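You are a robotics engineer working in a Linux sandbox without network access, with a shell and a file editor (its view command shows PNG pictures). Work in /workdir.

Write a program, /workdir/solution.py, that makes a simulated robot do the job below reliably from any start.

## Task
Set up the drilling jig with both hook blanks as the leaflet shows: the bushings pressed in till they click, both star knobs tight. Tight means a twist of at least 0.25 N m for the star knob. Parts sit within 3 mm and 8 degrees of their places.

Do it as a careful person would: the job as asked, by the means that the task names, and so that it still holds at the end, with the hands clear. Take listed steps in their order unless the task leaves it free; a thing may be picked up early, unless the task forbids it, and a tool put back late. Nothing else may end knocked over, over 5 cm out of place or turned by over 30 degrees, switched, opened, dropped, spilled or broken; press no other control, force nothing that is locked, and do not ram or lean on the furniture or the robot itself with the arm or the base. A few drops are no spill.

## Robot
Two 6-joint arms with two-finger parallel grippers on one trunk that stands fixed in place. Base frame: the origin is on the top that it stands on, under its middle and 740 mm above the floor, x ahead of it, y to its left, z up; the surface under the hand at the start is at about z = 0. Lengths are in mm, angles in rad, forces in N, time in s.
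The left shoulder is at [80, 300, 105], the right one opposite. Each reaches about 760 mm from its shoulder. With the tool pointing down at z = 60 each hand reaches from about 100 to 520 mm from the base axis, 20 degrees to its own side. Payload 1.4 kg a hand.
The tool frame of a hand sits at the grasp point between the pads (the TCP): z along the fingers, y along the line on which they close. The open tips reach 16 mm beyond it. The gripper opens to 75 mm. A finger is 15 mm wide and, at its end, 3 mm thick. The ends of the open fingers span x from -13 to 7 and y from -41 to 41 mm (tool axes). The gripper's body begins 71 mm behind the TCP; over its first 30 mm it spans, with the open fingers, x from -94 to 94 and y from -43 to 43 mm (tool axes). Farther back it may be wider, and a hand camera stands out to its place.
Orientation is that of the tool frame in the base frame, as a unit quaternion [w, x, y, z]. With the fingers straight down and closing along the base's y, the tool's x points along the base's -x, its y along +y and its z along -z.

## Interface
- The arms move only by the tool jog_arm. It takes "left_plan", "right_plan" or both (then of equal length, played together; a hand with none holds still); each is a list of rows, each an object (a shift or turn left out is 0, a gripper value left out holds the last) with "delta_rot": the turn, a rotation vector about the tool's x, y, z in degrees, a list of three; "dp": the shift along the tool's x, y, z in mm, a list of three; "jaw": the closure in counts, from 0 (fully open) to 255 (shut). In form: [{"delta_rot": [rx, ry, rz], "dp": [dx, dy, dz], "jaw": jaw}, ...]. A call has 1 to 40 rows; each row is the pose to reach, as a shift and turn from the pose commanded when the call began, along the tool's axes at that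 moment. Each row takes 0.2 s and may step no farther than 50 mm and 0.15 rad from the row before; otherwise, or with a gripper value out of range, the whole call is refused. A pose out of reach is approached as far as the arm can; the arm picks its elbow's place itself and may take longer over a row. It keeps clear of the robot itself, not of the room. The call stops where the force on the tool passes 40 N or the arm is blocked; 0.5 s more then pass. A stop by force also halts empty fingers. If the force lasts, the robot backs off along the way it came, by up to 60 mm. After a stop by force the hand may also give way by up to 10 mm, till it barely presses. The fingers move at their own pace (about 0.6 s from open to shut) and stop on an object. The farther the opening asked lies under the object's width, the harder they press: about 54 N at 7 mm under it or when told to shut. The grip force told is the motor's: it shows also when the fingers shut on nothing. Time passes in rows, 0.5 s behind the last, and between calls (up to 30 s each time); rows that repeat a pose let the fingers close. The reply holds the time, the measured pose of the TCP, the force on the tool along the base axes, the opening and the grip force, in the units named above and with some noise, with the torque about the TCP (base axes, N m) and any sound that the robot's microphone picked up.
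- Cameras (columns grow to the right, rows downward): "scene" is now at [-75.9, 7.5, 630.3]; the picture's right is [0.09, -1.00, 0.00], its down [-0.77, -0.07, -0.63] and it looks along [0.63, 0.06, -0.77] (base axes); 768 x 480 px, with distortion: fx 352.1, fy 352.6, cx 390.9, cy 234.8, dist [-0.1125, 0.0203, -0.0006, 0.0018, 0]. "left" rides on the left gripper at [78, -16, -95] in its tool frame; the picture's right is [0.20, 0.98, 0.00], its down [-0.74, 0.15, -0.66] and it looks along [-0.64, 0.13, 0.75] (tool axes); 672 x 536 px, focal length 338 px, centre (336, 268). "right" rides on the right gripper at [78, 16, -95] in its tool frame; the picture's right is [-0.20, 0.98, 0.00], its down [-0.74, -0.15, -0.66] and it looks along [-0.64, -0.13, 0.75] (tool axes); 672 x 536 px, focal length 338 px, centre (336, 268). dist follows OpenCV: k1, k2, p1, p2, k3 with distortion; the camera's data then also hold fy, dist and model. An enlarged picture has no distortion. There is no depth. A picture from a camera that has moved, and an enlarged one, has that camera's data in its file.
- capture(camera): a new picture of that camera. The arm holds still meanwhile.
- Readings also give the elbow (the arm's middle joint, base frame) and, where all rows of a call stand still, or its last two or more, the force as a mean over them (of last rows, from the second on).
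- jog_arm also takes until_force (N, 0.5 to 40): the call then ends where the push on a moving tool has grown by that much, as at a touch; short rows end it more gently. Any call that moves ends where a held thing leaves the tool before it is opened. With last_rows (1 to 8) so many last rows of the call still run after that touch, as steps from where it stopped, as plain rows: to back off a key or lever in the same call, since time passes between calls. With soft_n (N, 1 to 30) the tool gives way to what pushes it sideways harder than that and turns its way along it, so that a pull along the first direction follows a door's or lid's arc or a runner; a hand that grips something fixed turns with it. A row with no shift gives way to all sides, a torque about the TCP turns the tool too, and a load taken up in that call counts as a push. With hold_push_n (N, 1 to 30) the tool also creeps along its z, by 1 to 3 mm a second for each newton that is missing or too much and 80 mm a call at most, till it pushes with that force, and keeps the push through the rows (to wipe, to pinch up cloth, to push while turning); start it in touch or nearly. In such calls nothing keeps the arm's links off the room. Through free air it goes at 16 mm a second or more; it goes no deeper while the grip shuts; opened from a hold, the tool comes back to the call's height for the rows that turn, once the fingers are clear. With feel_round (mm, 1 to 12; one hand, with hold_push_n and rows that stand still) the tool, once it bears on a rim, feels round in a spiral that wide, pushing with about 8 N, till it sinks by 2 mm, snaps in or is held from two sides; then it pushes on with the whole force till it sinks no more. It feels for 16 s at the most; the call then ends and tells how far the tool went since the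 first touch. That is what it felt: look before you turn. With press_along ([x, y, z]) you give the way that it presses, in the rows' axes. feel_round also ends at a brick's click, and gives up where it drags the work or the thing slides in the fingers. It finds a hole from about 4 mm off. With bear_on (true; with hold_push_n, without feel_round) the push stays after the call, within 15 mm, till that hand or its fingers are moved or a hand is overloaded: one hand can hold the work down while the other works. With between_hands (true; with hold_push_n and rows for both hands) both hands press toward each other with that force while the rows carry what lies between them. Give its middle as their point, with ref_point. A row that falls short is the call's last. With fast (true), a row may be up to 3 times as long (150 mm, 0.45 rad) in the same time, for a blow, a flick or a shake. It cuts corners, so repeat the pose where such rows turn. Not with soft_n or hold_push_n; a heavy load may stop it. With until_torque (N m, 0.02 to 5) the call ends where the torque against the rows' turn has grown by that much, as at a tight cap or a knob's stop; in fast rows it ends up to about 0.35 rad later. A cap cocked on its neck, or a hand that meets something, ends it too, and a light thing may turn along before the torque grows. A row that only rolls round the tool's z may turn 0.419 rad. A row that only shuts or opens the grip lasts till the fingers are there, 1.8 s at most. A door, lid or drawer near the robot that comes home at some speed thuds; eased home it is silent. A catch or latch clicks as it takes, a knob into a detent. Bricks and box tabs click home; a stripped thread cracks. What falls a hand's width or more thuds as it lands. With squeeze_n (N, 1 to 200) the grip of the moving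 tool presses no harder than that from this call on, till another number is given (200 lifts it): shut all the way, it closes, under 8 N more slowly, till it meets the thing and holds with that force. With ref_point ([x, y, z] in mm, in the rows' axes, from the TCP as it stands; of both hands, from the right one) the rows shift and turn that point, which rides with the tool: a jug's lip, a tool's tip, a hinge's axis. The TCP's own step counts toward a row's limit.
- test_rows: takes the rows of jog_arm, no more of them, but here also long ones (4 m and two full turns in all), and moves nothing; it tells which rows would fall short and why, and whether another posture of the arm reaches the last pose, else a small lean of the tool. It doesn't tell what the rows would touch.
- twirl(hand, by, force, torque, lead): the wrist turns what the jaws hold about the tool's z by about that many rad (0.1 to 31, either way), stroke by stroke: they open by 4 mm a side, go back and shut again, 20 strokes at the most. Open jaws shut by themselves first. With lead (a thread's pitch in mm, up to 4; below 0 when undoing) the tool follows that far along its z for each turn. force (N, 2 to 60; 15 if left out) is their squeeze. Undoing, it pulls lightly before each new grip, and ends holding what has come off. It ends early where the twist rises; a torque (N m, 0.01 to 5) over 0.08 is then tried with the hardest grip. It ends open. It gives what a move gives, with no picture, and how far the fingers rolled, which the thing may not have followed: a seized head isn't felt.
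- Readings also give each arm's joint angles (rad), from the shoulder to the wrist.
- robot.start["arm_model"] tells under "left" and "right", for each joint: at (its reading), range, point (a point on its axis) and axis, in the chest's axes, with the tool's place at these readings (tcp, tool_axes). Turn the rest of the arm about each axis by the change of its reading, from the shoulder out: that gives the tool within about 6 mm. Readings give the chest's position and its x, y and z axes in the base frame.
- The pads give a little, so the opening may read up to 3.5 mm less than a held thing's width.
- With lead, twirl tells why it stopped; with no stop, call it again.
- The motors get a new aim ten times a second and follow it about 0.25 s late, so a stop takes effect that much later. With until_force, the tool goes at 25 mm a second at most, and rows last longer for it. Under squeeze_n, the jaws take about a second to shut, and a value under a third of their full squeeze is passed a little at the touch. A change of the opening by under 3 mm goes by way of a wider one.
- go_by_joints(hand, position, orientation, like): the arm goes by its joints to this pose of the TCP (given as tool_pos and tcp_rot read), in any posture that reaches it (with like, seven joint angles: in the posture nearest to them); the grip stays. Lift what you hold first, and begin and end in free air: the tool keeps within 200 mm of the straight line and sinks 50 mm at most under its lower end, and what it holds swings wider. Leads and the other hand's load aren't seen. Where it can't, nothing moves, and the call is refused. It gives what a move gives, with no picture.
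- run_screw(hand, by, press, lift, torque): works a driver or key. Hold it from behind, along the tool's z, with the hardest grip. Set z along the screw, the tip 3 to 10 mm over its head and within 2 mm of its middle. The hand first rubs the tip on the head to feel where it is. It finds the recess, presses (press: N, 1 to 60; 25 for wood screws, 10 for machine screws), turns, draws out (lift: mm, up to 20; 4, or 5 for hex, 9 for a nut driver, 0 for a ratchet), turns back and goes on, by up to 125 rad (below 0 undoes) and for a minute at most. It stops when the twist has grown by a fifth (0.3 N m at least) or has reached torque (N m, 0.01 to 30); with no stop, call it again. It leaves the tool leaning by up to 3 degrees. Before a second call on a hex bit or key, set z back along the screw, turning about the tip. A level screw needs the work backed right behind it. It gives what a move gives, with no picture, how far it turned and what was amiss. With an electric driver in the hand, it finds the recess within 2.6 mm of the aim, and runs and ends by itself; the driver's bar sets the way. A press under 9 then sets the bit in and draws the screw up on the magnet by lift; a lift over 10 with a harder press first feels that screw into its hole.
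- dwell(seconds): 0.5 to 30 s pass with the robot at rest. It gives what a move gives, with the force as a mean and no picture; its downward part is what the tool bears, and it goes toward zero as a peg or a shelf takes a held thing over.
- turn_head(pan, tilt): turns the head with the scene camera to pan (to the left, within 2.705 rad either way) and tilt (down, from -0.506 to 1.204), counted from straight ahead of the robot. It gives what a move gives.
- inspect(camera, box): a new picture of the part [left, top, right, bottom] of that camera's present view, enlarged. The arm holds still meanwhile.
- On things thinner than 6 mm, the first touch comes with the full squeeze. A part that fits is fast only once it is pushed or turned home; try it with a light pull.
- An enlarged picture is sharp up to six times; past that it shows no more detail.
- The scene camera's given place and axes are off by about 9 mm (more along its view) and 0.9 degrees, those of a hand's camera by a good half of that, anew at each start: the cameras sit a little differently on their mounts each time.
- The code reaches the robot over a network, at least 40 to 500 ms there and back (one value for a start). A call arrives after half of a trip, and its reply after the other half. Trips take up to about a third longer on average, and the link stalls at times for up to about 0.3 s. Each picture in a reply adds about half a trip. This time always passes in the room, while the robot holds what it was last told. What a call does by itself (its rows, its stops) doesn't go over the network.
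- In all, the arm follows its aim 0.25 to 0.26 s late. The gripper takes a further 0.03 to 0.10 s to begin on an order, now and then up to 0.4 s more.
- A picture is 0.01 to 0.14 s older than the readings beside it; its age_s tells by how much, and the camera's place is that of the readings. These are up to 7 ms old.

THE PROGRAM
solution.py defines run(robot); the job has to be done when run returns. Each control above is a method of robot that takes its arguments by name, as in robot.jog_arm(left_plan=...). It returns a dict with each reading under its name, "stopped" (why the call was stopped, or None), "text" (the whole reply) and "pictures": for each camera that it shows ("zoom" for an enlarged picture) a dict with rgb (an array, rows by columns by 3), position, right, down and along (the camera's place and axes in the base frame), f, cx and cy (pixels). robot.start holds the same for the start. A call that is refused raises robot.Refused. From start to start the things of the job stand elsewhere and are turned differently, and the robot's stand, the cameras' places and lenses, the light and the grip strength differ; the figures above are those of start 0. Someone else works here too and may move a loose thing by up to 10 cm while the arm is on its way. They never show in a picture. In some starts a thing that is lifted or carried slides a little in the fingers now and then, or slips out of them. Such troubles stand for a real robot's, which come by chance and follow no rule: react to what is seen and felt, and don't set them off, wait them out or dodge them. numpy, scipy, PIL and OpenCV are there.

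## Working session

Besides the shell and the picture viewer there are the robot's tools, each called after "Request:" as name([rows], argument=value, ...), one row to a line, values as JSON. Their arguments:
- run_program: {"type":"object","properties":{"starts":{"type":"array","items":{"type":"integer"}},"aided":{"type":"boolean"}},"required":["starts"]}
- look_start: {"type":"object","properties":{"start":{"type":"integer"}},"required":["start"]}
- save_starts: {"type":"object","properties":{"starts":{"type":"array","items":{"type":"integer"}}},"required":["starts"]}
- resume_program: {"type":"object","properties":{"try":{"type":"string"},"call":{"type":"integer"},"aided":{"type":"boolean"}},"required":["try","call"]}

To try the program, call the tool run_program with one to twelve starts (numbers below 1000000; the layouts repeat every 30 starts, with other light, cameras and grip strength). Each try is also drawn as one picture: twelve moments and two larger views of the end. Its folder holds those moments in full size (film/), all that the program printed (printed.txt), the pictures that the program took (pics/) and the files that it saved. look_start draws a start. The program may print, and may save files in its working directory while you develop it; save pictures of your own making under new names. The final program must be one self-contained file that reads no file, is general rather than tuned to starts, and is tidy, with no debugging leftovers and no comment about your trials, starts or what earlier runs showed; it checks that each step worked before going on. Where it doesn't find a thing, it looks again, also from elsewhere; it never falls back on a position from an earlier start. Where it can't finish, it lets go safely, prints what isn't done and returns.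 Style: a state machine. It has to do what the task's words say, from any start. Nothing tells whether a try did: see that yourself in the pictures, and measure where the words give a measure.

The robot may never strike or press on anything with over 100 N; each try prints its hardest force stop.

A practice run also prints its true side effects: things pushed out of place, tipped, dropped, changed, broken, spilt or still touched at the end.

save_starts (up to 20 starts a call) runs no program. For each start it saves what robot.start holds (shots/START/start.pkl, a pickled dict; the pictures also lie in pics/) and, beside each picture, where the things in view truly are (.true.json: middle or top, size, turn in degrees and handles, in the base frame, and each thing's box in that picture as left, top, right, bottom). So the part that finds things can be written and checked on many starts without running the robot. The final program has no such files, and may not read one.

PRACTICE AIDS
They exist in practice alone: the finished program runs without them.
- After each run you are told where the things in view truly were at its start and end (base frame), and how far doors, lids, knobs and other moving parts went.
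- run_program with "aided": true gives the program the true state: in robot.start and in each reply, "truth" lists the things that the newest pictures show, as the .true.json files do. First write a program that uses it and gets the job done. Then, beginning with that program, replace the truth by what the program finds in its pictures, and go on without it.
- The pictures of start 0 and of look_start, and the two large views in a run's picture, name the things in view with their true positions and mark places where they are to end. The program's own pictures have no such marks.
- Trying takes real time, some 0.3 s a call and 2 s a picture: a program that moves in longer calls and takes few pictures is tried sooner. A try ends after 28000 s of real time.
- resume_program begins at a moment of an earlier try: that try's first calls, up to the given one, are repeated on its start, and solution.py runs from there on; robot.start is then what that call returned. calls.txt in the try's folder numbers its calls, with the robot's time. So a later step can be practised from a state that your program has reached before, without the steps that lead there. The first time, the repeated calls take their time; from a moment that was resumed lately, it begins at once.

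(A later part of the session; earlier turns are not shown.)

```bash
cd /workdir; cat src/c_models.py src/b_shape.py
```

```text
# ---------------------------------------------------------------------------
# The workplace, in the frame of the build board (origin on the table under its middle)
# ---------------------------------------------------------------------------

BOTH = (1, -1)
BOARD_SIZE, BOARD_TOP = (260, 680), 11.0
BASE_TOP, STUD_TOP = 29.0, 70.0
STUD_X, STUD_Y = -5.0, 98.0
RAILS_Y, RAIL_TOP = (200, -180), 19.0
THREAD_LENGTH, LEAD = 7.3, 1.25 / (2 * math.pi)     # the lead is in mm for each rad
BASE_PLACE = shift(15)

TABLE = Shape([block('table', -415, 370, -600, 600, -20, 0)], 200)
SURROUNDS = Shape([block('unknown', 355, 420, -700, 700, 0, 700), block('unknown', -480, 420, -700, -590, 0, 700),
                   block('unknown', -480, 420, 610, 700, 0, 80)], 200)
BOARD = Shape([block('board', -130, 130, -340, 340, 0, BOARD_TOP)], 2.5)
FITTINGS = Shape([solid for s in BOTH for solid in (
    block('cleat', -7, 37, s * 121, s * 131, BOARD_TOP, 19.2),
    block('cleat', 15 + s * 56, 15 + s * 66, -40, 40, BOARD_TOP, 19.2),
    block('cleat', s * 80, s * 88, 166, 234, BOARD_TOP, RAIL_TOP),
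    block('cleat', s * 80, s * 88, -200, -160, BOARD_TOP, RAIL_TOP),
    ('cleat', walls(rectangle(s * 35 - 15, s * 35 + 15, -255, -225), BOARD_TOP, 22),
     [walls(circle(6.9, s * 35, -240), BOARD_TOP, 22)]))])
BASE = Shape([block('base', -55, 55, -120, 120, BOARD_TOP, BASE_TOP),
              block('fence', -38, -23.4, -79.8, 79.8, BASE_TOP - 1, 34.1),
              *(('steel', turned([(3.95, BASE_TOP), (3.95, STUD_TOP - 0.9), (3.05, STUD_TOP)], STUD_X, s * STUD_Y), [])
                for s in BOTH)])
# The leaflet leans back. Only its lower margin is free of pictures that could be taken for parts.
LEAFLET_SECTIONS = [ring(rectangle(150 * k, 150 * k + 4, -210, 210), 265 * k) for k in (0, 0.14, 1)]
LEAFLET = Shape([('paper', LEAFLET_SECTIONS[:2], []), ('unknown', LEAFLET_SECTIONS[1:], [])], 200)
LEAFLET_OUTLINE = Shape([('paper', LEAFLET_SECTIONS[::2], [])], 4)

# ---------------------------------------------------------------------------
# The robot's outward shape
# ---------------------------------------------------------------------------

POST = Shape([('robot', [*turned([(58, 0), (58, 20), (36, 24)]), ring(circle(36, -150), 480)], [])], 200)
PEDESTAL = Shape([('robot', turned([(37, -105), (37, -70), (48, -60), (48, 60)]), [])], 200)
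FOOT_CORNERS = ((27, 92, 0), (-27, 92, 90), (-27, -92, 180), (27, -92, 270))
FOOT = Shape([('foot', walls(np.vstack([arc(x, y, 8, a, a + 90, 4) for x, y, a in FOOT_CORNERS]), -105, -104.6), [])], 2.5)
LIMBS = [Shape([block('robot', *box)], 200) for box in (
    (-45, 45, -48, 48, -40, 310), (-45, 285, -45, 45, -40, 105), (-40, 105, -45, 45, -110, 40), (-95, 110, -50, 50, -190, -60))]

TIP = 16.0
FULL_OPENING = 75.0
# Sections of a finger in the tool frame: z, back and front x, inner and outer y from the pad.
FINGER_SECTIONS = np.array([(-60.8, -88.0, 4.0, 5.45, 25.2), (-48.7, -63.4, 6.0, 3.07, 23.2),
                            (-11.4, -28.7, 6.66, 0.64, 7.05), (11.6, -8.7, 6.3, -0.25, 3.3),
                            (TIP, -3.4, 5.85, 0.0, 2.64)])
PALM = Shape([block('finger', -92, 4, -45, 45, -100, -70)], 200)


def finger_shape(side, with_carriage):
    rings = [ring(rectangle(back, front, *sorted((side * inner, side * outer))), z)
             for z, back, front, inner, outer in FINGER_SECTIONS]
    carriage = [block('finger', -15.8, 6.3, -35.4 * side, 22.9 * side, -68.8, -63)] if with_carriage else []
    return Shape([('finger', rings, []), *carriage], 1.0)


FINGERS = {(side, carriage): finger_shape(side, carriage) for side in BOTH for carriage in (False, True)}


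def finger_points(opening, levels):
    """Points on both fingers' sections at these levels."""
    points = []
    for z in levels:
        back, front, inner, outer = (np.interp(z, FINGER_SECTIONS[:, 0], column) for column in FINGER_SECTIONS.T[1:])
        points.append(lattice((back, inner + opening / 2, z), (front, outer + opening / 2, z), 7 - z / 8))
    points = np.vstack(points)
    return np.vstack([points, points * (1, -1, 1)])


def hand_points(side, opening):
    """Points on the fingertips, on the rest of the fingers, and on the body and its camera."""
    body = np.vstack([lattice((-92, -45, -100), (6, 45, -70), 30), lattice((-80, -36, -170), (-8, 36, -130), 40),
                      lattice((66, -14, -116), (94, 14, -90), 14) - (0, 16 * side, 0)])
    return finger_points(opening, (TIP, 11.6, 6)), finger_points(opening, (-2, -11, -23, -36, -49, -61)), body


# ---------------------------------------------------------------------------
# The parts: their shapes, their symmetries and the ways to grip them
# ---------------------------------------------------------------------------

LEAN_STEP = 7.5 * DEG
LEANS = np.arange(0, 360, 7.5) * DEG


@dataclass
class Pinch:
    """The fingers close along an axis of the part through a centre, from any side round that axis."""
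    centre: tuple
    axis: int
    width: float
    depths: tuple       # how far the tips may reach past the centre, best first
    cost: float = 0.0   # only from a pinch that costs nothing does a part go onto the jig

    def opening(self, skew=0.0):
        return min(self.width + 13 + 35 * abs(skew), FULL_OPENING)

    def fits(self, opening):
        """Whether fingers that have shut to this opening hold the part."""
        return -5.5 < opening - self.width < 3


@dataclass
class Grip:
    tool: np.ndarray    # in the part's frame
    pinch: Pinch
    cost: float


class Kind:
    """A kind of part. Its frame lies in its middle, with z up as it sits in the jig."""

    def __init__(self, name, solids, pieces, fold, pinches, rests, spacing=1.5, spins=(np.eye(4),)):
        self.name, self.shape = name, Shape(solids, spacing)
        self.spins = spins      # turns that its silhouette does not tell apart
        self.pieces = [np.vstack(rings) for rings in pieces]
        # A part is known by the colour of its last solid; where that does not show, by its body's.
        self.material = solids[-1][0]
        self.marks = {self.material: [np.vstack(solids[-1][1])], solids[0][0]: self.pieces}
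        self.round = fold > 2
        self.twins = turn(Z, np.arange(fold) * 360 / fold * DEG)
        self.rests = rests
        self.size = np.ptp(self.shape.vertices, axis=0)
        self.radius = norm(self.shape.vertices, axis=1).max()
        self.long = self.radius > 60
        self.bulk = lattice(-self.size / 2, self.size / 2, 10)
        self.attitudes = list(self._attitudes(fold))
        hulls = [ConvexHull(piece).equations for piece in self.pieces]
        self.grips = [self._grip(pinch, flip, rank, lean, hulls) for pinch in pinches
                      for flip in (BOTH if fold == 1 or pinch.axis == Z else (1,))
                      for rank in range(len(pinch.depths)) for lean in LEANS]

    def _attitudes(self, fold):
        """The ways in which the part may lie, each with its odds."""
        if self.round:
            tilts = [turn(Y, tilt * DEG) for tilt in (0, 25, 50, 75, 100, 125, 155, 180)]
        else:
            tilts = [turn(X, tilt * DEG) for tilt in ((0, 90, 270) if self.long else (0, 90, 180, 270))]
        for number, tilt in enumerate(tilts):
            count = max(round(16 * norm(tilt[:2, 2])), 1) if self.round else round(self.radius / 1.5 / fold)
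            for yaw in np.arange(count) * 360 / count / (1 if self.round else fold):
                yield turn(Z, yaw * DEG) @ tilt, 0.95 if number else 1.0

    @staticmethod
    def _grip(pinch, flip, rank, lean, hulls):
        y, z = flip * np.eye(3)[pinch.axis], -np.eye(3)[Y if pinch.axis == Z else Z]
        square = pose(pinch.centre, np.stack([np.cross(y, z), y, z], 1))
        tool = square @ turn(Y, lean) @ shift(z=pinch.depths[rank] - TIP)
        fingers = apply(tool, finger_points(pinch.width + 4, (TIP, 10, 4, -2, -8, -14, -20, -30, -40)))
        blocked = any(np.any(np.all(fingers @ hull[:, :3].T + hull[:, 3] < 1, 1)) for hull in hulls)
        return Grip(tool, pinch, math.inf if blocked else 0.6 * rank + pinch.cost)

    def lowest(self, T):
        return apply(T, self.shape.vertices)[:, 2].min()

    def highest(self, T):
        return apply(T, self.shape.vertices)[:, 2].max()

    def clearance(self, T):
        """How far the fingers have to rise from a grip to be clear of the part."""
        return self.highest(T) - T[2, 3] + 12

    def nearest_twin(self, goal, T):
        """Of the poses that look just like the goal, the one that T reaches with the least turn."""
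        if self.round:
            return pose(goal[:3, 3], rot_matrix(turn_onto(T[:3, 2], goal[:3, 2])) @ T[:3, :3])
        twins = goal @ self.twins
        return twins[np.argmin(gap(twins, T)[1])]


ROLLS = turn(X, np.array([0, 22, -22, 45, -45]) * DEG)


def long_pinches(middle, width, thickness, depths):
    """Across the middle; or beside it, which leaves the middle to the other hand."""
    across = [Pinch((x, 0, 0), Y, width, depths[::2], abs(x) / 15) for x in (45, -45, 85, -85)]
    flat = [Pinch((x, width / 2 - 5, 0), Z, thickness, (6, 0), 3) for x in (45, -45)]
    return [Pinch((middle, 0, 0), Y, width, depths), *across, *flat]


def nest_plate():
    outside = walls(rectangle(-112, 112, -26, 26), -4, 4)
    holes = [walls(circle(4.6, s * STUD_Y, -8), -4, 4) for s in BOTH]
    pocket = np.array([(-35.7, -20.7), (35.7, -20.7), (35.7, 20.7), (5, 20.7), (5, 4.7), (-35.7, 4.7)])
    pockets = [walls(pocket + (s * 43, 0), -4, 4) for s in BOTH]
    return Kind('nest plate', [('red', outside, holes + pockets)], [outside], 1,
                long_pinches(-2, 52, 8, (2.5, 1.2, 0, -1)), [np.eye(4)], spins=ROLLS)


def guide_bar():
    outside = walls(rectangle(-112, 112, -14, 14), -5, 5)
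    holes = [walls(circle(r, s * x), -5, 5) for s in BOTH for r, x in ((4.3, STUD_Y), (6, 43))]
    return Kind('guide bar', [('steel', outside, holes), block('blue', -26, 26, -8, 8, 4.8, 5.1)], [outside], 2,
                long_pinches(0, 28, 10, (3.3, 2, 0.5)), [np.eye(4)], spins=ROLLS)


def hook_blank():
    heel, tip = arc(28, -13, 7, -90, 0, 6), arc(27.2, 12.2, 7.8, 0, 170, 11)
    outline = np.vstack([[(-35, -20)], heel, tip, arc(11.3, 12.7, 8.9, -12, -80, 5), [(10.5, 3.8), (-35, 3.8)]])
    shank, hook = np.vstack([[(-35, -20)], heel, [(35, 3.8), (-35, 3.8)]]), np.vstack([[(16, 3.8), (35, 3.8)], tip])
    pinches = [Pinch((-6, -8, 4.5), Y, 24, (3.8, 2.3, 0.8)), Pinch((-25, -8, 4.5), Y, 24, (4, 1), 3), Pinch((25, 0, 4.5), Y, 40, (4, 1), 3),
               Pinch((0, -8, 0), Z, 19, (5,), 3), Pinch((0, -4.5, 0), X, 70, (5, 3), 7)]
    return Kind('hook blank', [('blank', walls(outline, -9.4, 9.4), [])],
                [walls(shank, -9.4, 9.4), walls(hook, -9.4, 9.4)], 1, pinches, [np.eye(4), turn(X, 90 * DEG)], 1.0)


def drill_bushing():
    outside = turned([(4.8, -9), (6, -7.8), (6, 0), (8.2, 0), (9, 0.8), (9, 8.2), (8.2, 9)])
    bore = turned([(3.2, -9), (2.5, -8.3), (2.5, 8.3), (3.2, 9)])
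    pinches = [Pinch((0, 0, 4.8), Y, 18, (2.6, 1.3)), Pinch((0, 0, -4.5), Y, 12, (2.6, 1.3), 3), Pinch((0, 0, 0), Z, 18, (2,), 5)]
    return Kind('drill bushing', [('brass', outside, [bore])], [outside[:3], outside[3:]], 24,
                pinches, [np.eye(4), turn(Y, 90 * DEG)], 0.6)


def star_knob():
    def section(z, radius, lobes=0.0):
        a = np.arange(40) * 9 * DEG
        return ring(circle(1, count=40) * (radius + lobes * np.cos(5 * a))[:, None], z - 12.5)

    outside = [section(0, 10.3), section(10.5, 10.3), section(10.5, 16.5, 1.7), section(12.9, 19, 1.7),
               section(21.8, 19, 1.7), section(25, 16.5, 1.7)]
    bore = turned([(4.2, -12.5), (4.2, 11.6), (5.1, 12.5)])
    pinches = [Pinch((0, 0, 5), Y, 40, (6.5, 3.5)), Pinch((0, 0, 0), Z, 25, (6, 2), 5), Pinch((0, 0, -10.5), Y, 20.6, (4, 2), 6)]
    return Kind('star knob', [('black', outside, [bore])], [outside[:2], outside[2:]], 20,
                pinches, [np.eye(4), turn(Y, 90 * DEG)], 1.0, turn(Z, np.array([0, 24, 48]) * DEG))


KINDS = PLATE, BLANK, BAR, BUSHING, KNOB = nest_plate(), hook_blank(), guide_bar(), drill_bushing(), star_knob()


@dataclass(eq=False)
class Thing:
    name: str
    shape: Shape
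    pose: np.ndarray
    kind: Kind = None


@dataclass(eq=False)
class Seat:
    """A place in the jig, given in the frame of the base or of the part that carries it."""
    name: str
    kind: Kind
    host: str
    place: np.ndarray
    entry: float        # how far over its place the part first meets the jig
    let_go: float = 0.0  # how far over its place the fingers have to leave it
    leeway: tuple = (3, 3)  # how far beside and over its place it may then seem to lie
    part: Thing = None
    done: bool = False
    fast: bool = False  # whether a bushing has clicked, or a knob is tight


def leaflet_steps():
    """The seats in the leaflet's order, the left one of a pair first."""
    sides = (('left', 1), ('right', -1))
    return [
        Seat('nest plate', PLATE, 'base', shift(STUD_X + 8, 0, 33) @ turn(Z, -90 * DEG), 41, 4),
        *(Seat(f'{name} blank', BLANK, 'nest plate', shift(-43 * s, 0, 5.5), 8, 0.5) for name, s in sides),
        Seat('guide bar', BAR, 'base', shift(STUD_X, 0, 53) @ turn(Z, -90 * DEG), 22),
        *(Seat(f'{name} bushing', BUSHING, 'guide bar', shift(-43 * s, 0, 5), 9, 0, (3, 7)) for name, s in sides),
        *(Seat(f'{name} knob', KNOB, 'base', shift(STUD_X, STUD_Y * s, 70.5), 12, THREAD_LENGTH, (8, 13)) for name, s in sides)]



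# ---------------------------------------------------------------------------
# Solids
# ---------------------------------------------------------------------------

# Log brightness, redness and blueness of each material, and their spreads.
PALETTE = {
    'unknown': (4.80, -0.10, -0.10, 3.00, 3.00, 3.00),
    'robot': (4.80, -0.10, -0.10, 3.00, 3.00, 3.00),
    'table': (5.00, -0.19, -0.02, 0.40, 0.08, 0.08),
    'paper': (5.30, -0.19, 0.00, 0.40, 0.10, 0.10),
    'board': (4.58, -0.41, -0.17, 0.40, 0.10, 0.09),
    'base': (5.15, -0.10, -0.17, 0.50, 0.09, 0.11),
    'cleat': (4.90, 0.00, -0.31, 0.50, 0.11, 0.13),
    'fence': (4.37, 0.05, -0.20, 0.40, 0.15, 0.13),
    'red': (4.35, 0.64, -0.07, 0.50, 0.25, 0.15),
    'blank': (4.80, -0.07, -0.21, 0.60, 0.10, 0.14),
    'steel': (4.95, -0.15, -0.07, 0.55, 0.12, 0.13),
    'blue': (4.66, -0.55, 0.51, 0.40, 0.20, 0.20),
    'brass': (4.25, 0.03, -1.00, 0.60, 0.25, 0.35),
    'black': (4.00, -0.20, 0.00, 0.50, 0.12, 0.13),
    'foot': (4.39, -0.19, 0.02, 0.45, 0.10, 0.10),
    'finger': (3.90, -0.20, 0.03, 0.50, 0.11, 0.11),
}
MATERIALS = list(PALETTE)
COLOURS = np.array(list(PALETTE.values()), np.float32)


def rectangle(x0, x1, y0, y1):
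    return np.array([(x0, y0), (x1, y0), (x1, y1), (x0, y1)], float)


def arc(x, y, radius, start, end, count):
    a = np.linspace(start, end, count) * DEG
    return np.stack([x + radius * np.cos(a), y + radius * np.sin(a)], 1)


def circle(radius, x=0.0, y=0.0, count=28):
    return arc(x, y, radius, 0, 360, count + 1)[:-1]


def inset(outline, by):
    """A counter-clockwise outline with its sides moved inward."""
    side = np.roll(outline, -1, 0) - outline
    inward = np.stack([-side[:, 1], side[:, 0]], 1) / norm(side, axis=1)[:, None]
    before = np.roll(inward, 1, 0)
    return outline + by * (inward + before) / (1 + np.sum(inward * before, 1))[:, None]


def ring(outline, z):
    return np.column_stack([outline, np.full(len(outline), float(z))])


def walls(outline, z0, z1, bevel=0.0):
    """The rings of an upright prism, with bevelled rims if asked."""
    if not bevel:
        return [ring(outline, z0), ring(outline, z1)]
    rim = inset(outline, bevel)
    return [ring(rim, z0), ring(outline, z0 + abs(bevel)), ring(outline, z1 - abs(bevel)), ring(rim, z1)]


def turned(profile, x=0.0, y=0.0):
    """The rings of a lathe part from its (radius, z) profile."""
    return [ring(circle(r, x, y), z) for r, z in profile]


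def block(material, x0, x1, y0, y1, z0, z1):
    return material, walls(rectangle(*sorted((x0, x1)), *sorted((y0, y1))), z0, z1), []


def lattice(low, high, spacing):
    """Points at most so far apart that fill a box."""
    axes = [np.linspace(a, b, math.ceil((b - a) / spacing) + 1) for a, b in zip(low, high)]
    return np.stack(np.meshgrid(*axes), -1).reshape(-1, len(axes))


class Shape:
    """Solids made of stacked rings, with sample points along their edges.

    Each solid is (material, rings, bores); a bore is a stack of rings too.
    """

    def __init__(self, solids, spacing=1.5):
        self.faces, materials, stacks = [], [], []
        for material, rings, bores in solids:
            bottom, top = [], []
            for k, stack in enumerate([rings, *bores]):
                first = sum(len(r) for r in stacks)
                stacks.extend(stack)
                index = first + np.arange(len(stack) * len(stack[0])).reshape(len(stack), -1)
                index = index[:, ::-1] if k else index
                bottom.append(index[0, ::-1])
                top.append(index[-1])
                for low, high in zip(index, index[1:]):
                    quads = np.stack([low, np.roll(low, -1), np.roll(high, -1), high], 1)
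                    self.faces.extend([quad] for quad in quads)
            self.faces.extend([bottom, top])
            materials.extend([MATERIALS.index(material)] * (len(self.faces) - len(materials)))
        self.vertices = np.vstack(stacks)
        self.materials = np.array(materials)
        corners = [self.vertices[loops[0]] for loops in self.faces]
        self.middles = np.array([c.mean(0) for c in corners])
        normals = np.array([np.cross(c, np.roll(c, -1, 0)).sum(0) for c in corners])
        self.normals = normals / norm(normals, axis=1)[:, None]
        self._sample_edges(spacing)

    def _sample_edges(self, spacing):
        owner = {(a, b): k for k, loops in enumerate(self.faces) for loop in loops
                 for a, b in zip(loop, np.roll(loop, -1))}
        edges = np.array([(a, b, k, owner[b, a]) for (a, b), k in owner.items() if a < b])
        span = self.vertices[edges[:, 1]] - self.vertices[edges[:, 0]]
        length = norm(span, axis=1)
        counts = np.maximum(np.round(length / spacing), 1).astype(int)
        self.edge_of = np.repeat(np.arange(len(edges)), counts)
        self.fraction = np.concatenate([(np.arange(n) + 0.5) / n for n in counts])[:, None]
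        self.ends = edges[self.edge_of, :2]
        self.sides = edges[self.edge_of, 2:]
        self.points = self.vertices[self.ends[:, 0]] + self.fraction * span[self.edge_of]
        self.tangents = (span / length[:, None])[self.edge_of]
        bend = np.sum(self.normals[self.sides[:, 0]] * self.normals[self.sides[:, 1]], 1)
        self.sharp = bend < math.cos(35 * DEG)
```

```bash
cd /workdir; cat src/f_arm.py src/a_math.py
```

```text
# ---------------------------------------------------------------------------
# The arms: their kinematics, the errors of their readings, and their moves
# ---------------------------------------------------------------------------

LOWER = np.array([-2.583, -1.536, 0.5, -1.536, 0.035, -2.059])
UPPER = np.array([3.019, 2.059, 3.054, 1.536, 3.107, 2.059])
PARKED = np.array([0, -0.45, 1.2, 0, 90 * DEG, 0])
UPPER_ARM, FOREARM, FOREARM_RISE, KNUCKLE = 264.0, 245.0, 60.0, 74.0
WRIST_TO_TOOL = shift(-44, 0, -166.3) @ turn(Y, 180 * DEG)
FOREARM_POINTS = lattice((100, -40, -10), (285, 40, 95), 60)
KNUCKLE_POINTS = np.vstack([lattice((-40, -40, -105), (40, 40, 0), 55), lattice((72, -28, -104), (105, 28, -44), 33)])
# The robot keeps at least these spheres of the hand (centre, radius) off these upright axes (x, y, top).
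HAND_SPHERES = np.array([(-35, 0, -56, 129), (91, -17, -86, 68)], float)
NEAR_TRUNK = 55.0       # within so much more, it may hold the hand back too
TRUNK_AXES = np.array([(60, 300, 75), (60, -300, 75), (0, 0, 50)], float)
ROW_SHIFT, ROW_TURN = 44.0, 0.132

# Margins (sideways, below) for the fingertips, the fingers and all that is bulkier.
TIGHT = ((2, 0.8), (4, 2.5), (8, 5))
EASY = ((6, 0.8), (10, 9), (20, 14))
WIDE = ((14, 14), (14, 14), (20, 16))


def links(side, q):
    """The frames of the upper arm, forearm, knuckle and tool, from the arm's pedestal."""
    q = np.moveaxis(q, -1, 0)
    shoulder = turn(Z, -side * q[0]) @ shift(20) @ turn(Y, q[1])
    elbow = shoulder @ shift(z=UPPER_ARM) @ turn(Y, q[2] - 90 * DEG)
    knuckle = elbow @ shift(FOREARM, 0, FOREARM_RISE) @ turn(Y, q[3] - 90 * DEG)
    wrist = knuckle @ shift(z=-KNUCKLE) @ turn(X, side * (q[4] - 90 * DEG)) @ turn(Z, side * q[5])
    return shoulder, elbow, knuckle, wrist @ WRIST_TO_TOOL


def joints_for(side, tool):
    """The inverse of links; a pose that is too far gives an elbow beyond its limit."""
    wrist = tool @ inv(WRIST_TO_TOOL)
    x, y, z = np.moveaxis(wrist[..., :3, 3], -1, 0)
    swing = np.arctan2(y, x)
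    M = turn(Z, -swing) @ wrist
    pitch, spin = np.arctan2(M[..., 0, 2], M[..., 2, 2]), np.arctan2(M[..., 1, 0], M[..., 1, 1])
    roll = -np.arcsin(np.clip(M[..., 1, 2], -1, 1))
    out, up = np.hypot(x, y) - 20 + KNUCKLE * np.sin(pitch), z + KNUCKLE * np.cos(pitch)
    fore = math.hypot(FOREARM, FOREARM_RISE)
    bend = np.arccos(np.clip((out ** 2 + up ** 2 - UPPER_ARM ** 2 - fore ** 2) / (2 * UPPER_ARM * fore), -1, 1))
    lift = np.arctan2(out, up) - np.arctan2(fore * np.sin(bend), UPPER_ARM + fore * np.cos(bend))
    elbow = bend + math.atan2(FOREARM_RISE, FOREARM)
    return np.stack([-side * swing, lift, elbow, pitch + math.pi - lift - elbow, 90 * DEG + side * roll, side * spin], -1)


def withdrawn(tool, rise):
    """The tool raised between its own pads, so that they slide past what they flank."""
    way = UP - tool[:3, 1] * tool[2, 1]
    return pose(way * rise / way[2]) @ tool


def as_rows(steps):
    return [{'dp': T[:3, 3].tolist(), 'delta_rot': (rot_vector(T) / DEG).tolist()} for T in steps]


class Link:
    """Calls the robot and keeps its latest readings."""

    def __init__(self, robot):
        self.robot, self.readings = robot, dict(robot.start)
        self.clicks = self.pops = 0

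    def call(self, control, **arguments):
        try:
            reply = getattr(self.robot, control)(**arguments)
        except self.robot.Refused as refusal:
            raise Trouble(f'{control} was refused: {refusal}') from refusal
        self.readings.update(reply)
        heard = str(reply.get('heard'))
        self.clicks += 'snap' in heard or 'click' in heard
        self.pops += 'pop' in heard
        return reply

    def capture(self, camera):
        return self.call('capture', camera=camera)['pictures'][camera]

    def enlarge(self, camera, box):
        return self.call('inspect', camera=camera, box=[int(edge) for edge in box])['pictures']['zoom']


class Kinematics:
    """Where an arm's tool truly is, learnt from what its camera sees.

    The errors are a shift and a tilt of the pedestal and an offset of each joint.
    """

    DOUBT = np.r_[15, 15, 12, np.array([1.2, 1.2, 1.2, 0.5, 0.5, 2.8, 2.8, 2.8]) * DEG]
    SCATTER = np.repeat([0.7, 0.2 * DEG], 3)

    def __init__(self, side, site):
        self.side, self.site = side, site
        self.errors, self.covariance = np.zeros(11), np.diag(self.DOUBT ** 2)
        self.sightings = []

    def frames(self, q, errors=None):
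        errors = self.errors if errors is None else errors
        return [self._pedestal(errors) @ T for T in links(self.side, q + errors[5:])]

    def joints(self, tool):
        return joints_for(self.side, inv(self._pedestal(self.errors)) @ tool) - self.errors[5:]

    def doubt(self, q):
        """The standard error of the tool's pose, in mm and degrees."""
        rates = self._rates(q[None], self.frames(q[None])[-1])[1][0]
        return np.sqrt(np.diag(rates @ self.covariance @ rates.T) + 2 * self.SCATTER ** 2) / np.repeat([1, DEG], 3)

    def learn(self, q, tool, information):
        weight = information @ inv(np.eye(6) + np.diag(self.SCATTER ** 2) @ information)
        self.sightings = [s for s in self.sightings if np.abs(s[0] - q).max() > 0.08] + [(q, tool, weight)]
        joints, tools, weights = map(np.array, zip(*self.sightings))
        for attempt in range(5):
            misses, rates = self._rates(joints, tools)
            outlying = np.einsum('ni,nij,nj->n', misses, weights, misses) / 20 if attempt > 1 else np.zeros(len(joints))
            trusted = weights / (1 + outlying)[:, None, None]
            self.covariance = inv(np.einsum('nia,nij,njb->ab', rates, trusted, rates) + np.diag(self.DOUBT ** -2))
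            slope = np.einsum('nia,nij,nj->a', rates, trusted, misses) + self.errors / self.DOUBT ** 2
            self.errors = self.errors - self.covariance @ slope

    def _pedestal(self, errors):
        return self.site @ pose(errors[:3], rot_matrix((*errors[3:5], 0)))

    def _rates(self, joints, tools):
        def misses(errors):
            T = self.frames(joints, errors)[-1]
            return np.hstack([T[:, :3, 3] - tools[:, :3, 3], rot_vector(T @ inv(tools))])

        now = misses(self.errors)
        return now, np.stack([(misses(self.errors + 1e-5 * step) - now) / 1e-5 for step in np.eye(11)], -1)


class Arm:
    def __init__(self, link, name, side):
        self.link, self.name, self.side = link, name, side
        self.stand = shift(60, 300 * side, 105)
        self.model = Kinematics(side, self.stand)
        right, along = np.array([0.2028 * side, 0.9792, 0]), np.array([-0.643, 0.1332 * side, 0.7542])
        axes = Rotation.from_matrix(np.stack([right, np.cross(along, right), along], 1)).as_matrix()
        self.mount = pose((78, -16 * side, -95), axes)
        self.trim = np.eye(4)       # what the latest picture adds to the model, near where it was taken
        self.held, self.hold = None, None
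        self.mishaps = []           # poses of the tool at which something went wrong
        self.barred = []            # poses, as they are read, that the robot has found too near its trunk

    # State

    @property
    def reading(self):
        rotation = Rotation.from_quat(np.roll(self.link.readings[f'{self.name}_tcp_rot'], -1)).as_matrix()
        return inv(self.stand) @ pose(self.link.readings[f'{self.name}_tool_pos'], rotation)

    @property
    def joints(self):
        return joints_for(self.side, self.reading)

    @property
    def tool(self):
        return self.model.frames(self.joints)[-1] @ self.trim

    @property
    def width(self):
        return self.link.readings[f'{self.name}_gripper_width']

    @property
    def parked(self):
        return np.abs(self.joints - PARKED).max() < 0.1

    @property
    def twist(self):
        return abs(self.link.readings[f'{self.name}_torque'][Z])

    def solve(self, tool):
        return self.model.joints(tool @ inv(self.trim))

    def slack(self, q):
        """How far the tightest joint is from its limit, both as it is read and as it truly stands."""
        offsets = self.model.errors[5:]
        return np.minimum(q + np.minimum(offsets, 0) - LOWER, UPPER - q - np.maximum(offsets, 0)).min(-1)

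    def sighted(self, tool, information):
        self.model.learn(self.joints, tool, information)
        self.trim = inv(self.model.frames(self.joints)[-1]) @ tool

    def hand_bodies(self):
        fingers = {f'finger {s}': (FINGERS[s, s == self.side], self.tool @ shift(y=s * self.width / 2)) for s in BOTH}
        return {**fingers, 'finger root': (PALM, self.tool)}

    def limb_bodies(self, count=len(LIMBS)):
        return {f'{self.name} limb {k}': body for k, body in enumerate(zip(LIMBS[:count], self.model.frames(self.joints)))}

    def room(self, terrain, q, opening, margins, load=None):
        """By how much the arm clears the terrain and the robot's own body in each of these postures."""
        _, elbow, knuckle, tool = self.model.frames(q)
        tool = tool @ self.trim
        groups = [*zip([tool] * 3, hand_points(self.side, opening), margins),
                  (elbow, FOREARM_POINTS, margins[2]), (knuckle, KNUCKLE_POINTS, margins[2])]
        if load is not None:
            groups.append((tool, load, margins[0]))
        rooms = [terrain.room(apply(T, points), *margin) for T, points, margin in groups]
        return np.min([*rooms, self.body_room(q) - 2 * margins[0][0]], 0)

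    def body_room(self, q):
        """How far the hand is from where the robot would hold it back from its trunk."""
        tool = links(self.side, q)[-1]
        centres = apply(self.stand @ tool, HAND_SPHERES[:, :3] * (1, self.side, 1))[..., None, :]
        aside, over = norm(centres[..., :2] - TRUNK_AXES[:, :2], axis=-1), np.maximum(centres[..., Z] - TRUNK_AXES[:, Z], 0)
        room = (np.hypot(aside, over) - HAND_SPHERES[:, 3:]).min((-1, -2))
        for barred in self.barred:
            distance, angle = gap(tool, barred)
            room = np.where((distance < 10) & (angle < 0.1), np.minimum(room, 0), room)
        return room

    def is_allowed(self, *postures):
        """Whether the hand may take these postures; the robot is asked about the one nearest to its trunk.

        The other arm must be parked.
        """
        postures = np.array(postures)
        rooms = self.body_room(postures)
        if 0 < rooms.min() < NEAR_TRUNK:
            tool = links(self.side, postures[rooms.argmin()])[-1]
            inward = min(apply(inv(self.stand), TRUNK_AXES) - tool[:3, 3], key=norm)
            tool = pose(4 * inward / norm(inward)) @ tool
            reply = self.link.call('test_rows', **{f'{self.name}_plan': as_rows([inv(self.reading) @ tool])})
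            if 'no clear posture' in reply['text']:
                self.barred.append(tool)
                return False
        return rooms.min() > 0

    # Moves

    def jog(self, postures, jaw=None, may_touch=False, **guards):
        """Run through the postures, one row each. Tells whether the call was stopped."""
        origin, targets = self.reading, links(self.side, np.reshape(postures, (-1, 6)))[-1]
        while len(targets):
            steps = inv(origin) @ targets[:40]
            count = np.argmax(np.r_[gap(steps, np.eye(4))[1] > 2.9, True])
            rows = as_rows(steps[:count])
            if jaw is not None:
                rows[0]['jaw'] = round(255 * (1 - jaw / FULL_OPENING))
            reply = self.link.call('jog_arm', **{f'{self.name}_plan': rows}, **guards)
            if self.held:
                self.held.pose = self.tool @ self.hold
            if "robot's body" in reply['text']:
                self.barred.append(self.reading)
            origin, targets = targets[count - 1], targets[count:]
            stop = reply['stopped'] or 'out of reach' in reply['text'] and 'it fell short'
            # An arm that has arrived may still be told as blocked, if its joints are read far off.
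            if stop and not ('blocked' in stop and not len(targets) and gap(self.reading, origin)[0] < 6):
                if not may_touch:
                    raise Trouble(f'the {self.name} arm was stopped: {stop}')
                return True
        return False

    def glide(self, *goals, pace=30.0, **options):
        """Move the tool in straight lines, by at most so many mm a row."""
        tools = [self.tool]
        for goal in goals:
            distance, angle = gap(tools[-1], goal)
            tools.extend(between(tools[-1], goal, max(1, math.ceil(max(distance / pace, angle / 0.1)))))
        postures = self.solve(np.array(tools[1:]))
        if self.slack(postures).min() < min(0.012, self.slack(self.joints) - 0.005):
            raise NoWay(f'the {self.name} arm cannot reach there')
        return self.jog(postures, **options)

    def rise(self, height, **options):
        """Raise the tool between its own pads, leaning it no more than the joints' limits ask."""
        goal = withdrawn(self.tool, height)
        leans = sorted(lattice((-0.4, -0.4, -0.08), (0.4, 0.4, 0.08), 0.04), key=norm)
        goals = (about(goal[:3, 3], lean) @ goal for lean in leans)
        self.glide(next((T for T in goals if self.slack(self.solve(T)) > 0.03), goal), **options)

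    def settle(self, goal, within=0.4):
        """Make up for what friction has kept the arm short of its goal."""
        distance, angle = gap(self.tool, goal)
        if distance > within or angle > within * DEG:
            self.glide(goal, may_touch=True)

    def press(self, force, postures):
        """Bear straight down while running through the postures."""
        self.jog(postures, may_touch=True, hold_push_n=force, press_along=(-self.tool[2, :3]).tolist())

    def spiral(self, centre, radius, rounds, swing=0.0):
        """Postures that circle in to a pose, swinging to and fro about the upright if asked.

        They leave each joint in the middle of its friction and backlash.
        """
        radii = np.linspace(radius, 0.5, 6 * rounds)
        offsets = radii[:, None] * np.tile(ring(circle(1, count=6), 0), (rounds, 1))
        swings = swing * radii / radius * np.sin(np.arange(len(radii)) * 90 * DEG)
        tools = [about(centre[:3, 3], UP * angle, offset) @ centre for angle, offset in zip(swings, offsets)]
        return self.solve(np.array([*tools, centre]))

    def set_jaw(self, opening, **options):
        self.jog([self.joints], jaw=opening, **options)

    def above(self, tool, rise):
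        for q in self.postures_above(tool, rise):
            if self.is_allowed(q):
                return q
        raise NoWay(f'the {self.name} arm cannot reach there')

    def postures_above(self, tool, rise):
        """Reachable postures that much higher than the pose, the least changed first."""
        inward = (self.model.site[:3, 3] - tool[:3, 3]) * (1, 1, 0)
        inward /= norm(inward)
        changes = sorted(((lean, pull) for lean in (0, 8, 16, 24, 34, 46, -12, -24) for pull in (0, 30, 80, -40)),
                         key=lambda change: abs(change[0]) / 10 + abs(change[1]) / 20)
        q = self.solve(np.array([about(tool[:3, 3], np.cross(UP, inward) * lean * DEG, inward * pull + UP * rise) @ tool
                                 for lean, pull in changes]))
        return q[(self.slack(q) > 0.06) & (self.body_room(q) > 4)]

    def travel(self, goal, terrain, jaw=None):
        """Go to a posture, over whatever lies on the way."""
        opening = max(self.width, jaw or 0)
        load = apply(self.hold, self.held.kind.bulk) if self.held else None

        def room(a, b, margins):
            return self.room(terrain, np.linspace(a, b, 2 + int(np.abs(a - b).max() / 0.015)), opening, margins, load)

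        def ways_up(q):
            tool, ways = self.model.frames(q)[-1] @ self.trim, [q]
            floor = min(room(q, q, TIGHT)[0], 0) - 0.5
            for height in (110, 135, 165, 200, 250, 300):
                if height > tool[2, 3] + 10:
                    ways += [via for via in self.postures_above(tool, height - tool[2, 3])[:6] if room(q, via, TIGHT).min() > floor][:2]
            return ways

        start = self.joints
        ends = ways_up(goal)
        routes = [(start, up, *corner, down, goal) for up in ways_up(start) for down in ends
                  for corner in ([], [np.r_[down[0], up[1:]]], [np.r_[up[0], down[1:]]])]
        for route in sorted(routes, key=lambda way: np.sum(np.abs(np.diff(way, axis=0)).max(1) ** 0.9)):
            legs = list(zip(route[1:-2], route[2:-1]))
            if all(room(a, b, WIDE).min() > 0 for a, b in legs) and all(self.is_allowed(*np.linspace(*leg, 30)) for leg in legs):
                return self.follow(route[1:], jaw=jaw)
        raise NoWay(f'the {self.name} arm finds no clear way')

    def follow(self, route, **options):
        """Move the joints evenly from each posture of the route to the next."""
        postures = [self.joints]
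        for q in route:
            tools = links(self.side, np.linspace(postures[-1], q, 21))[-1]
            distance, angle = gap(tools[:-1], tools[1:])
            count = math.ceil(20 * max(distance.max() / ROW_SHIFT, angle.max() / ROW_TURN) - 0.01)
            postures.extend(np.linspace(postures[-1], q, count + 1)[1:])
        if np.abs(route[-1] - postures[0]).max() > 0.3:
            self.trim = np.eye(4)
        self.jog(postures[1:] or postures, **options)


"""Sets up the drilling jig as its leaflet shows.

All that is known of the room is kept as solids in the frame of the build
board. Cameras, arms and parts are located by fitting these solids to the edges
in the pictures, and each part is steered onto its seat under the hand's camera.
"""

import contextlib
import enum
import itertools
import math
from collections import Counter
from dataclasses import dataclass, replace

import cv2
import numpy as np
from scipy.spatial import ConvexHull
from scipy.spatial.transform import Rotation

# ---------------------------------------------------------------------------
# Poses (4 x 4 matrices, millimetres)
# ---------------------------------------------------------------------------

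DEG = math.pi / 180
UP = np.array([0.0, 0.0, 1.0])
X, Y, Z = 0, 1, 2
inv = np.linalg.inv
norm = np.linalg.norm


class Trouble(Exception):
    """A step did not go as intended."""


class NoWay(Trouble):
    """A move was not begun, as the arm cannot make it."""


# Odd pictures and readings can make the sums fail too.
FAILURES = (Trouble, ArithmeticError, LookupError, ValueError, cv2.error)


def pose(position=(0, 0, 0), rotation=None):
    T = np.eye(4)
    T[:3, 3] = position
    if rotation is not None:
        T[:3, :3] = rotation
    return T


def shift(x=0.0, y=0.0, z=0.0):
    return pose((x, y, z))


def turn(axis, angle):
    """Rotation about X, Y or Z; an array of angles gives an array of poses."""
    c, s = np.cos(angle), np.sin(angle)
    i, j = (axis + 1) % 3, (axis + 2) % 3
    T = np.zeros(np.shape(angle) + (4, 4)) + np.eye(4)
    T[..., i, i], T[..., i, j], T[..., j, i], T[..., j, j] = c, -s, s, c
    return T


def rot_matrix(vector):
    return cv2.Rodrigues(np.asarray(vector, float))[0]


def rot_vector(T):
    return Rotation.from_matrix(T[..., :3, :3]).as_rotvec()


def about(point, vector, move=(0, 0, 0)):
    """Turn by a rotation vector about a point, then shift."""
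    R = rot_matrix(vector)
    return pose(point - R @ point + move, R)


def apply(T, points):
    """Move points by a pose, or a list of points by each of many poses."""
    origin = T[:3, 3] if T.ndim == 2 else T[..., None, :3, 3]
    return np.asarray(points, float) @ np.swapaxes(T[..., :3, :3], -1, -2) + origin


def heading(T):
    return math.atan2(T[1, 0], T[0, 0])


def angle_between(a, b):
    return math.atan2(norm(np.cross(a, b)), np.dot(a, b))


def turn_onto(a, b):
    """The shortest rotation vector that takes direction a to direction b."""
    axis = np.cross(a, b)
    return axis / max(norm(axis), 1e-12) * angle_between(a, b)


def gap(A, B):
    """Distance and angle between poses."""
    cos = (np.sum(A[..., :3, :3] * B[..., :3, :3], (-1, -2)) - 1) / 2
    return norm(A[..., :3, 3] - B[..., :3, 3], axis=-1), np.arccos(np.clip(cos, -1, 1))


def between(A, B, count):
    """Poses in so many even steps along the straight line from A to B."""
    vector, move = rot_vector(B @ inv(A)), B[:3, 3] - A[:3, 3]
    return np.array([about(A[:3, 3], vector * k, move * k) @ A for k in np.arange(1, count + 1) / count])
```

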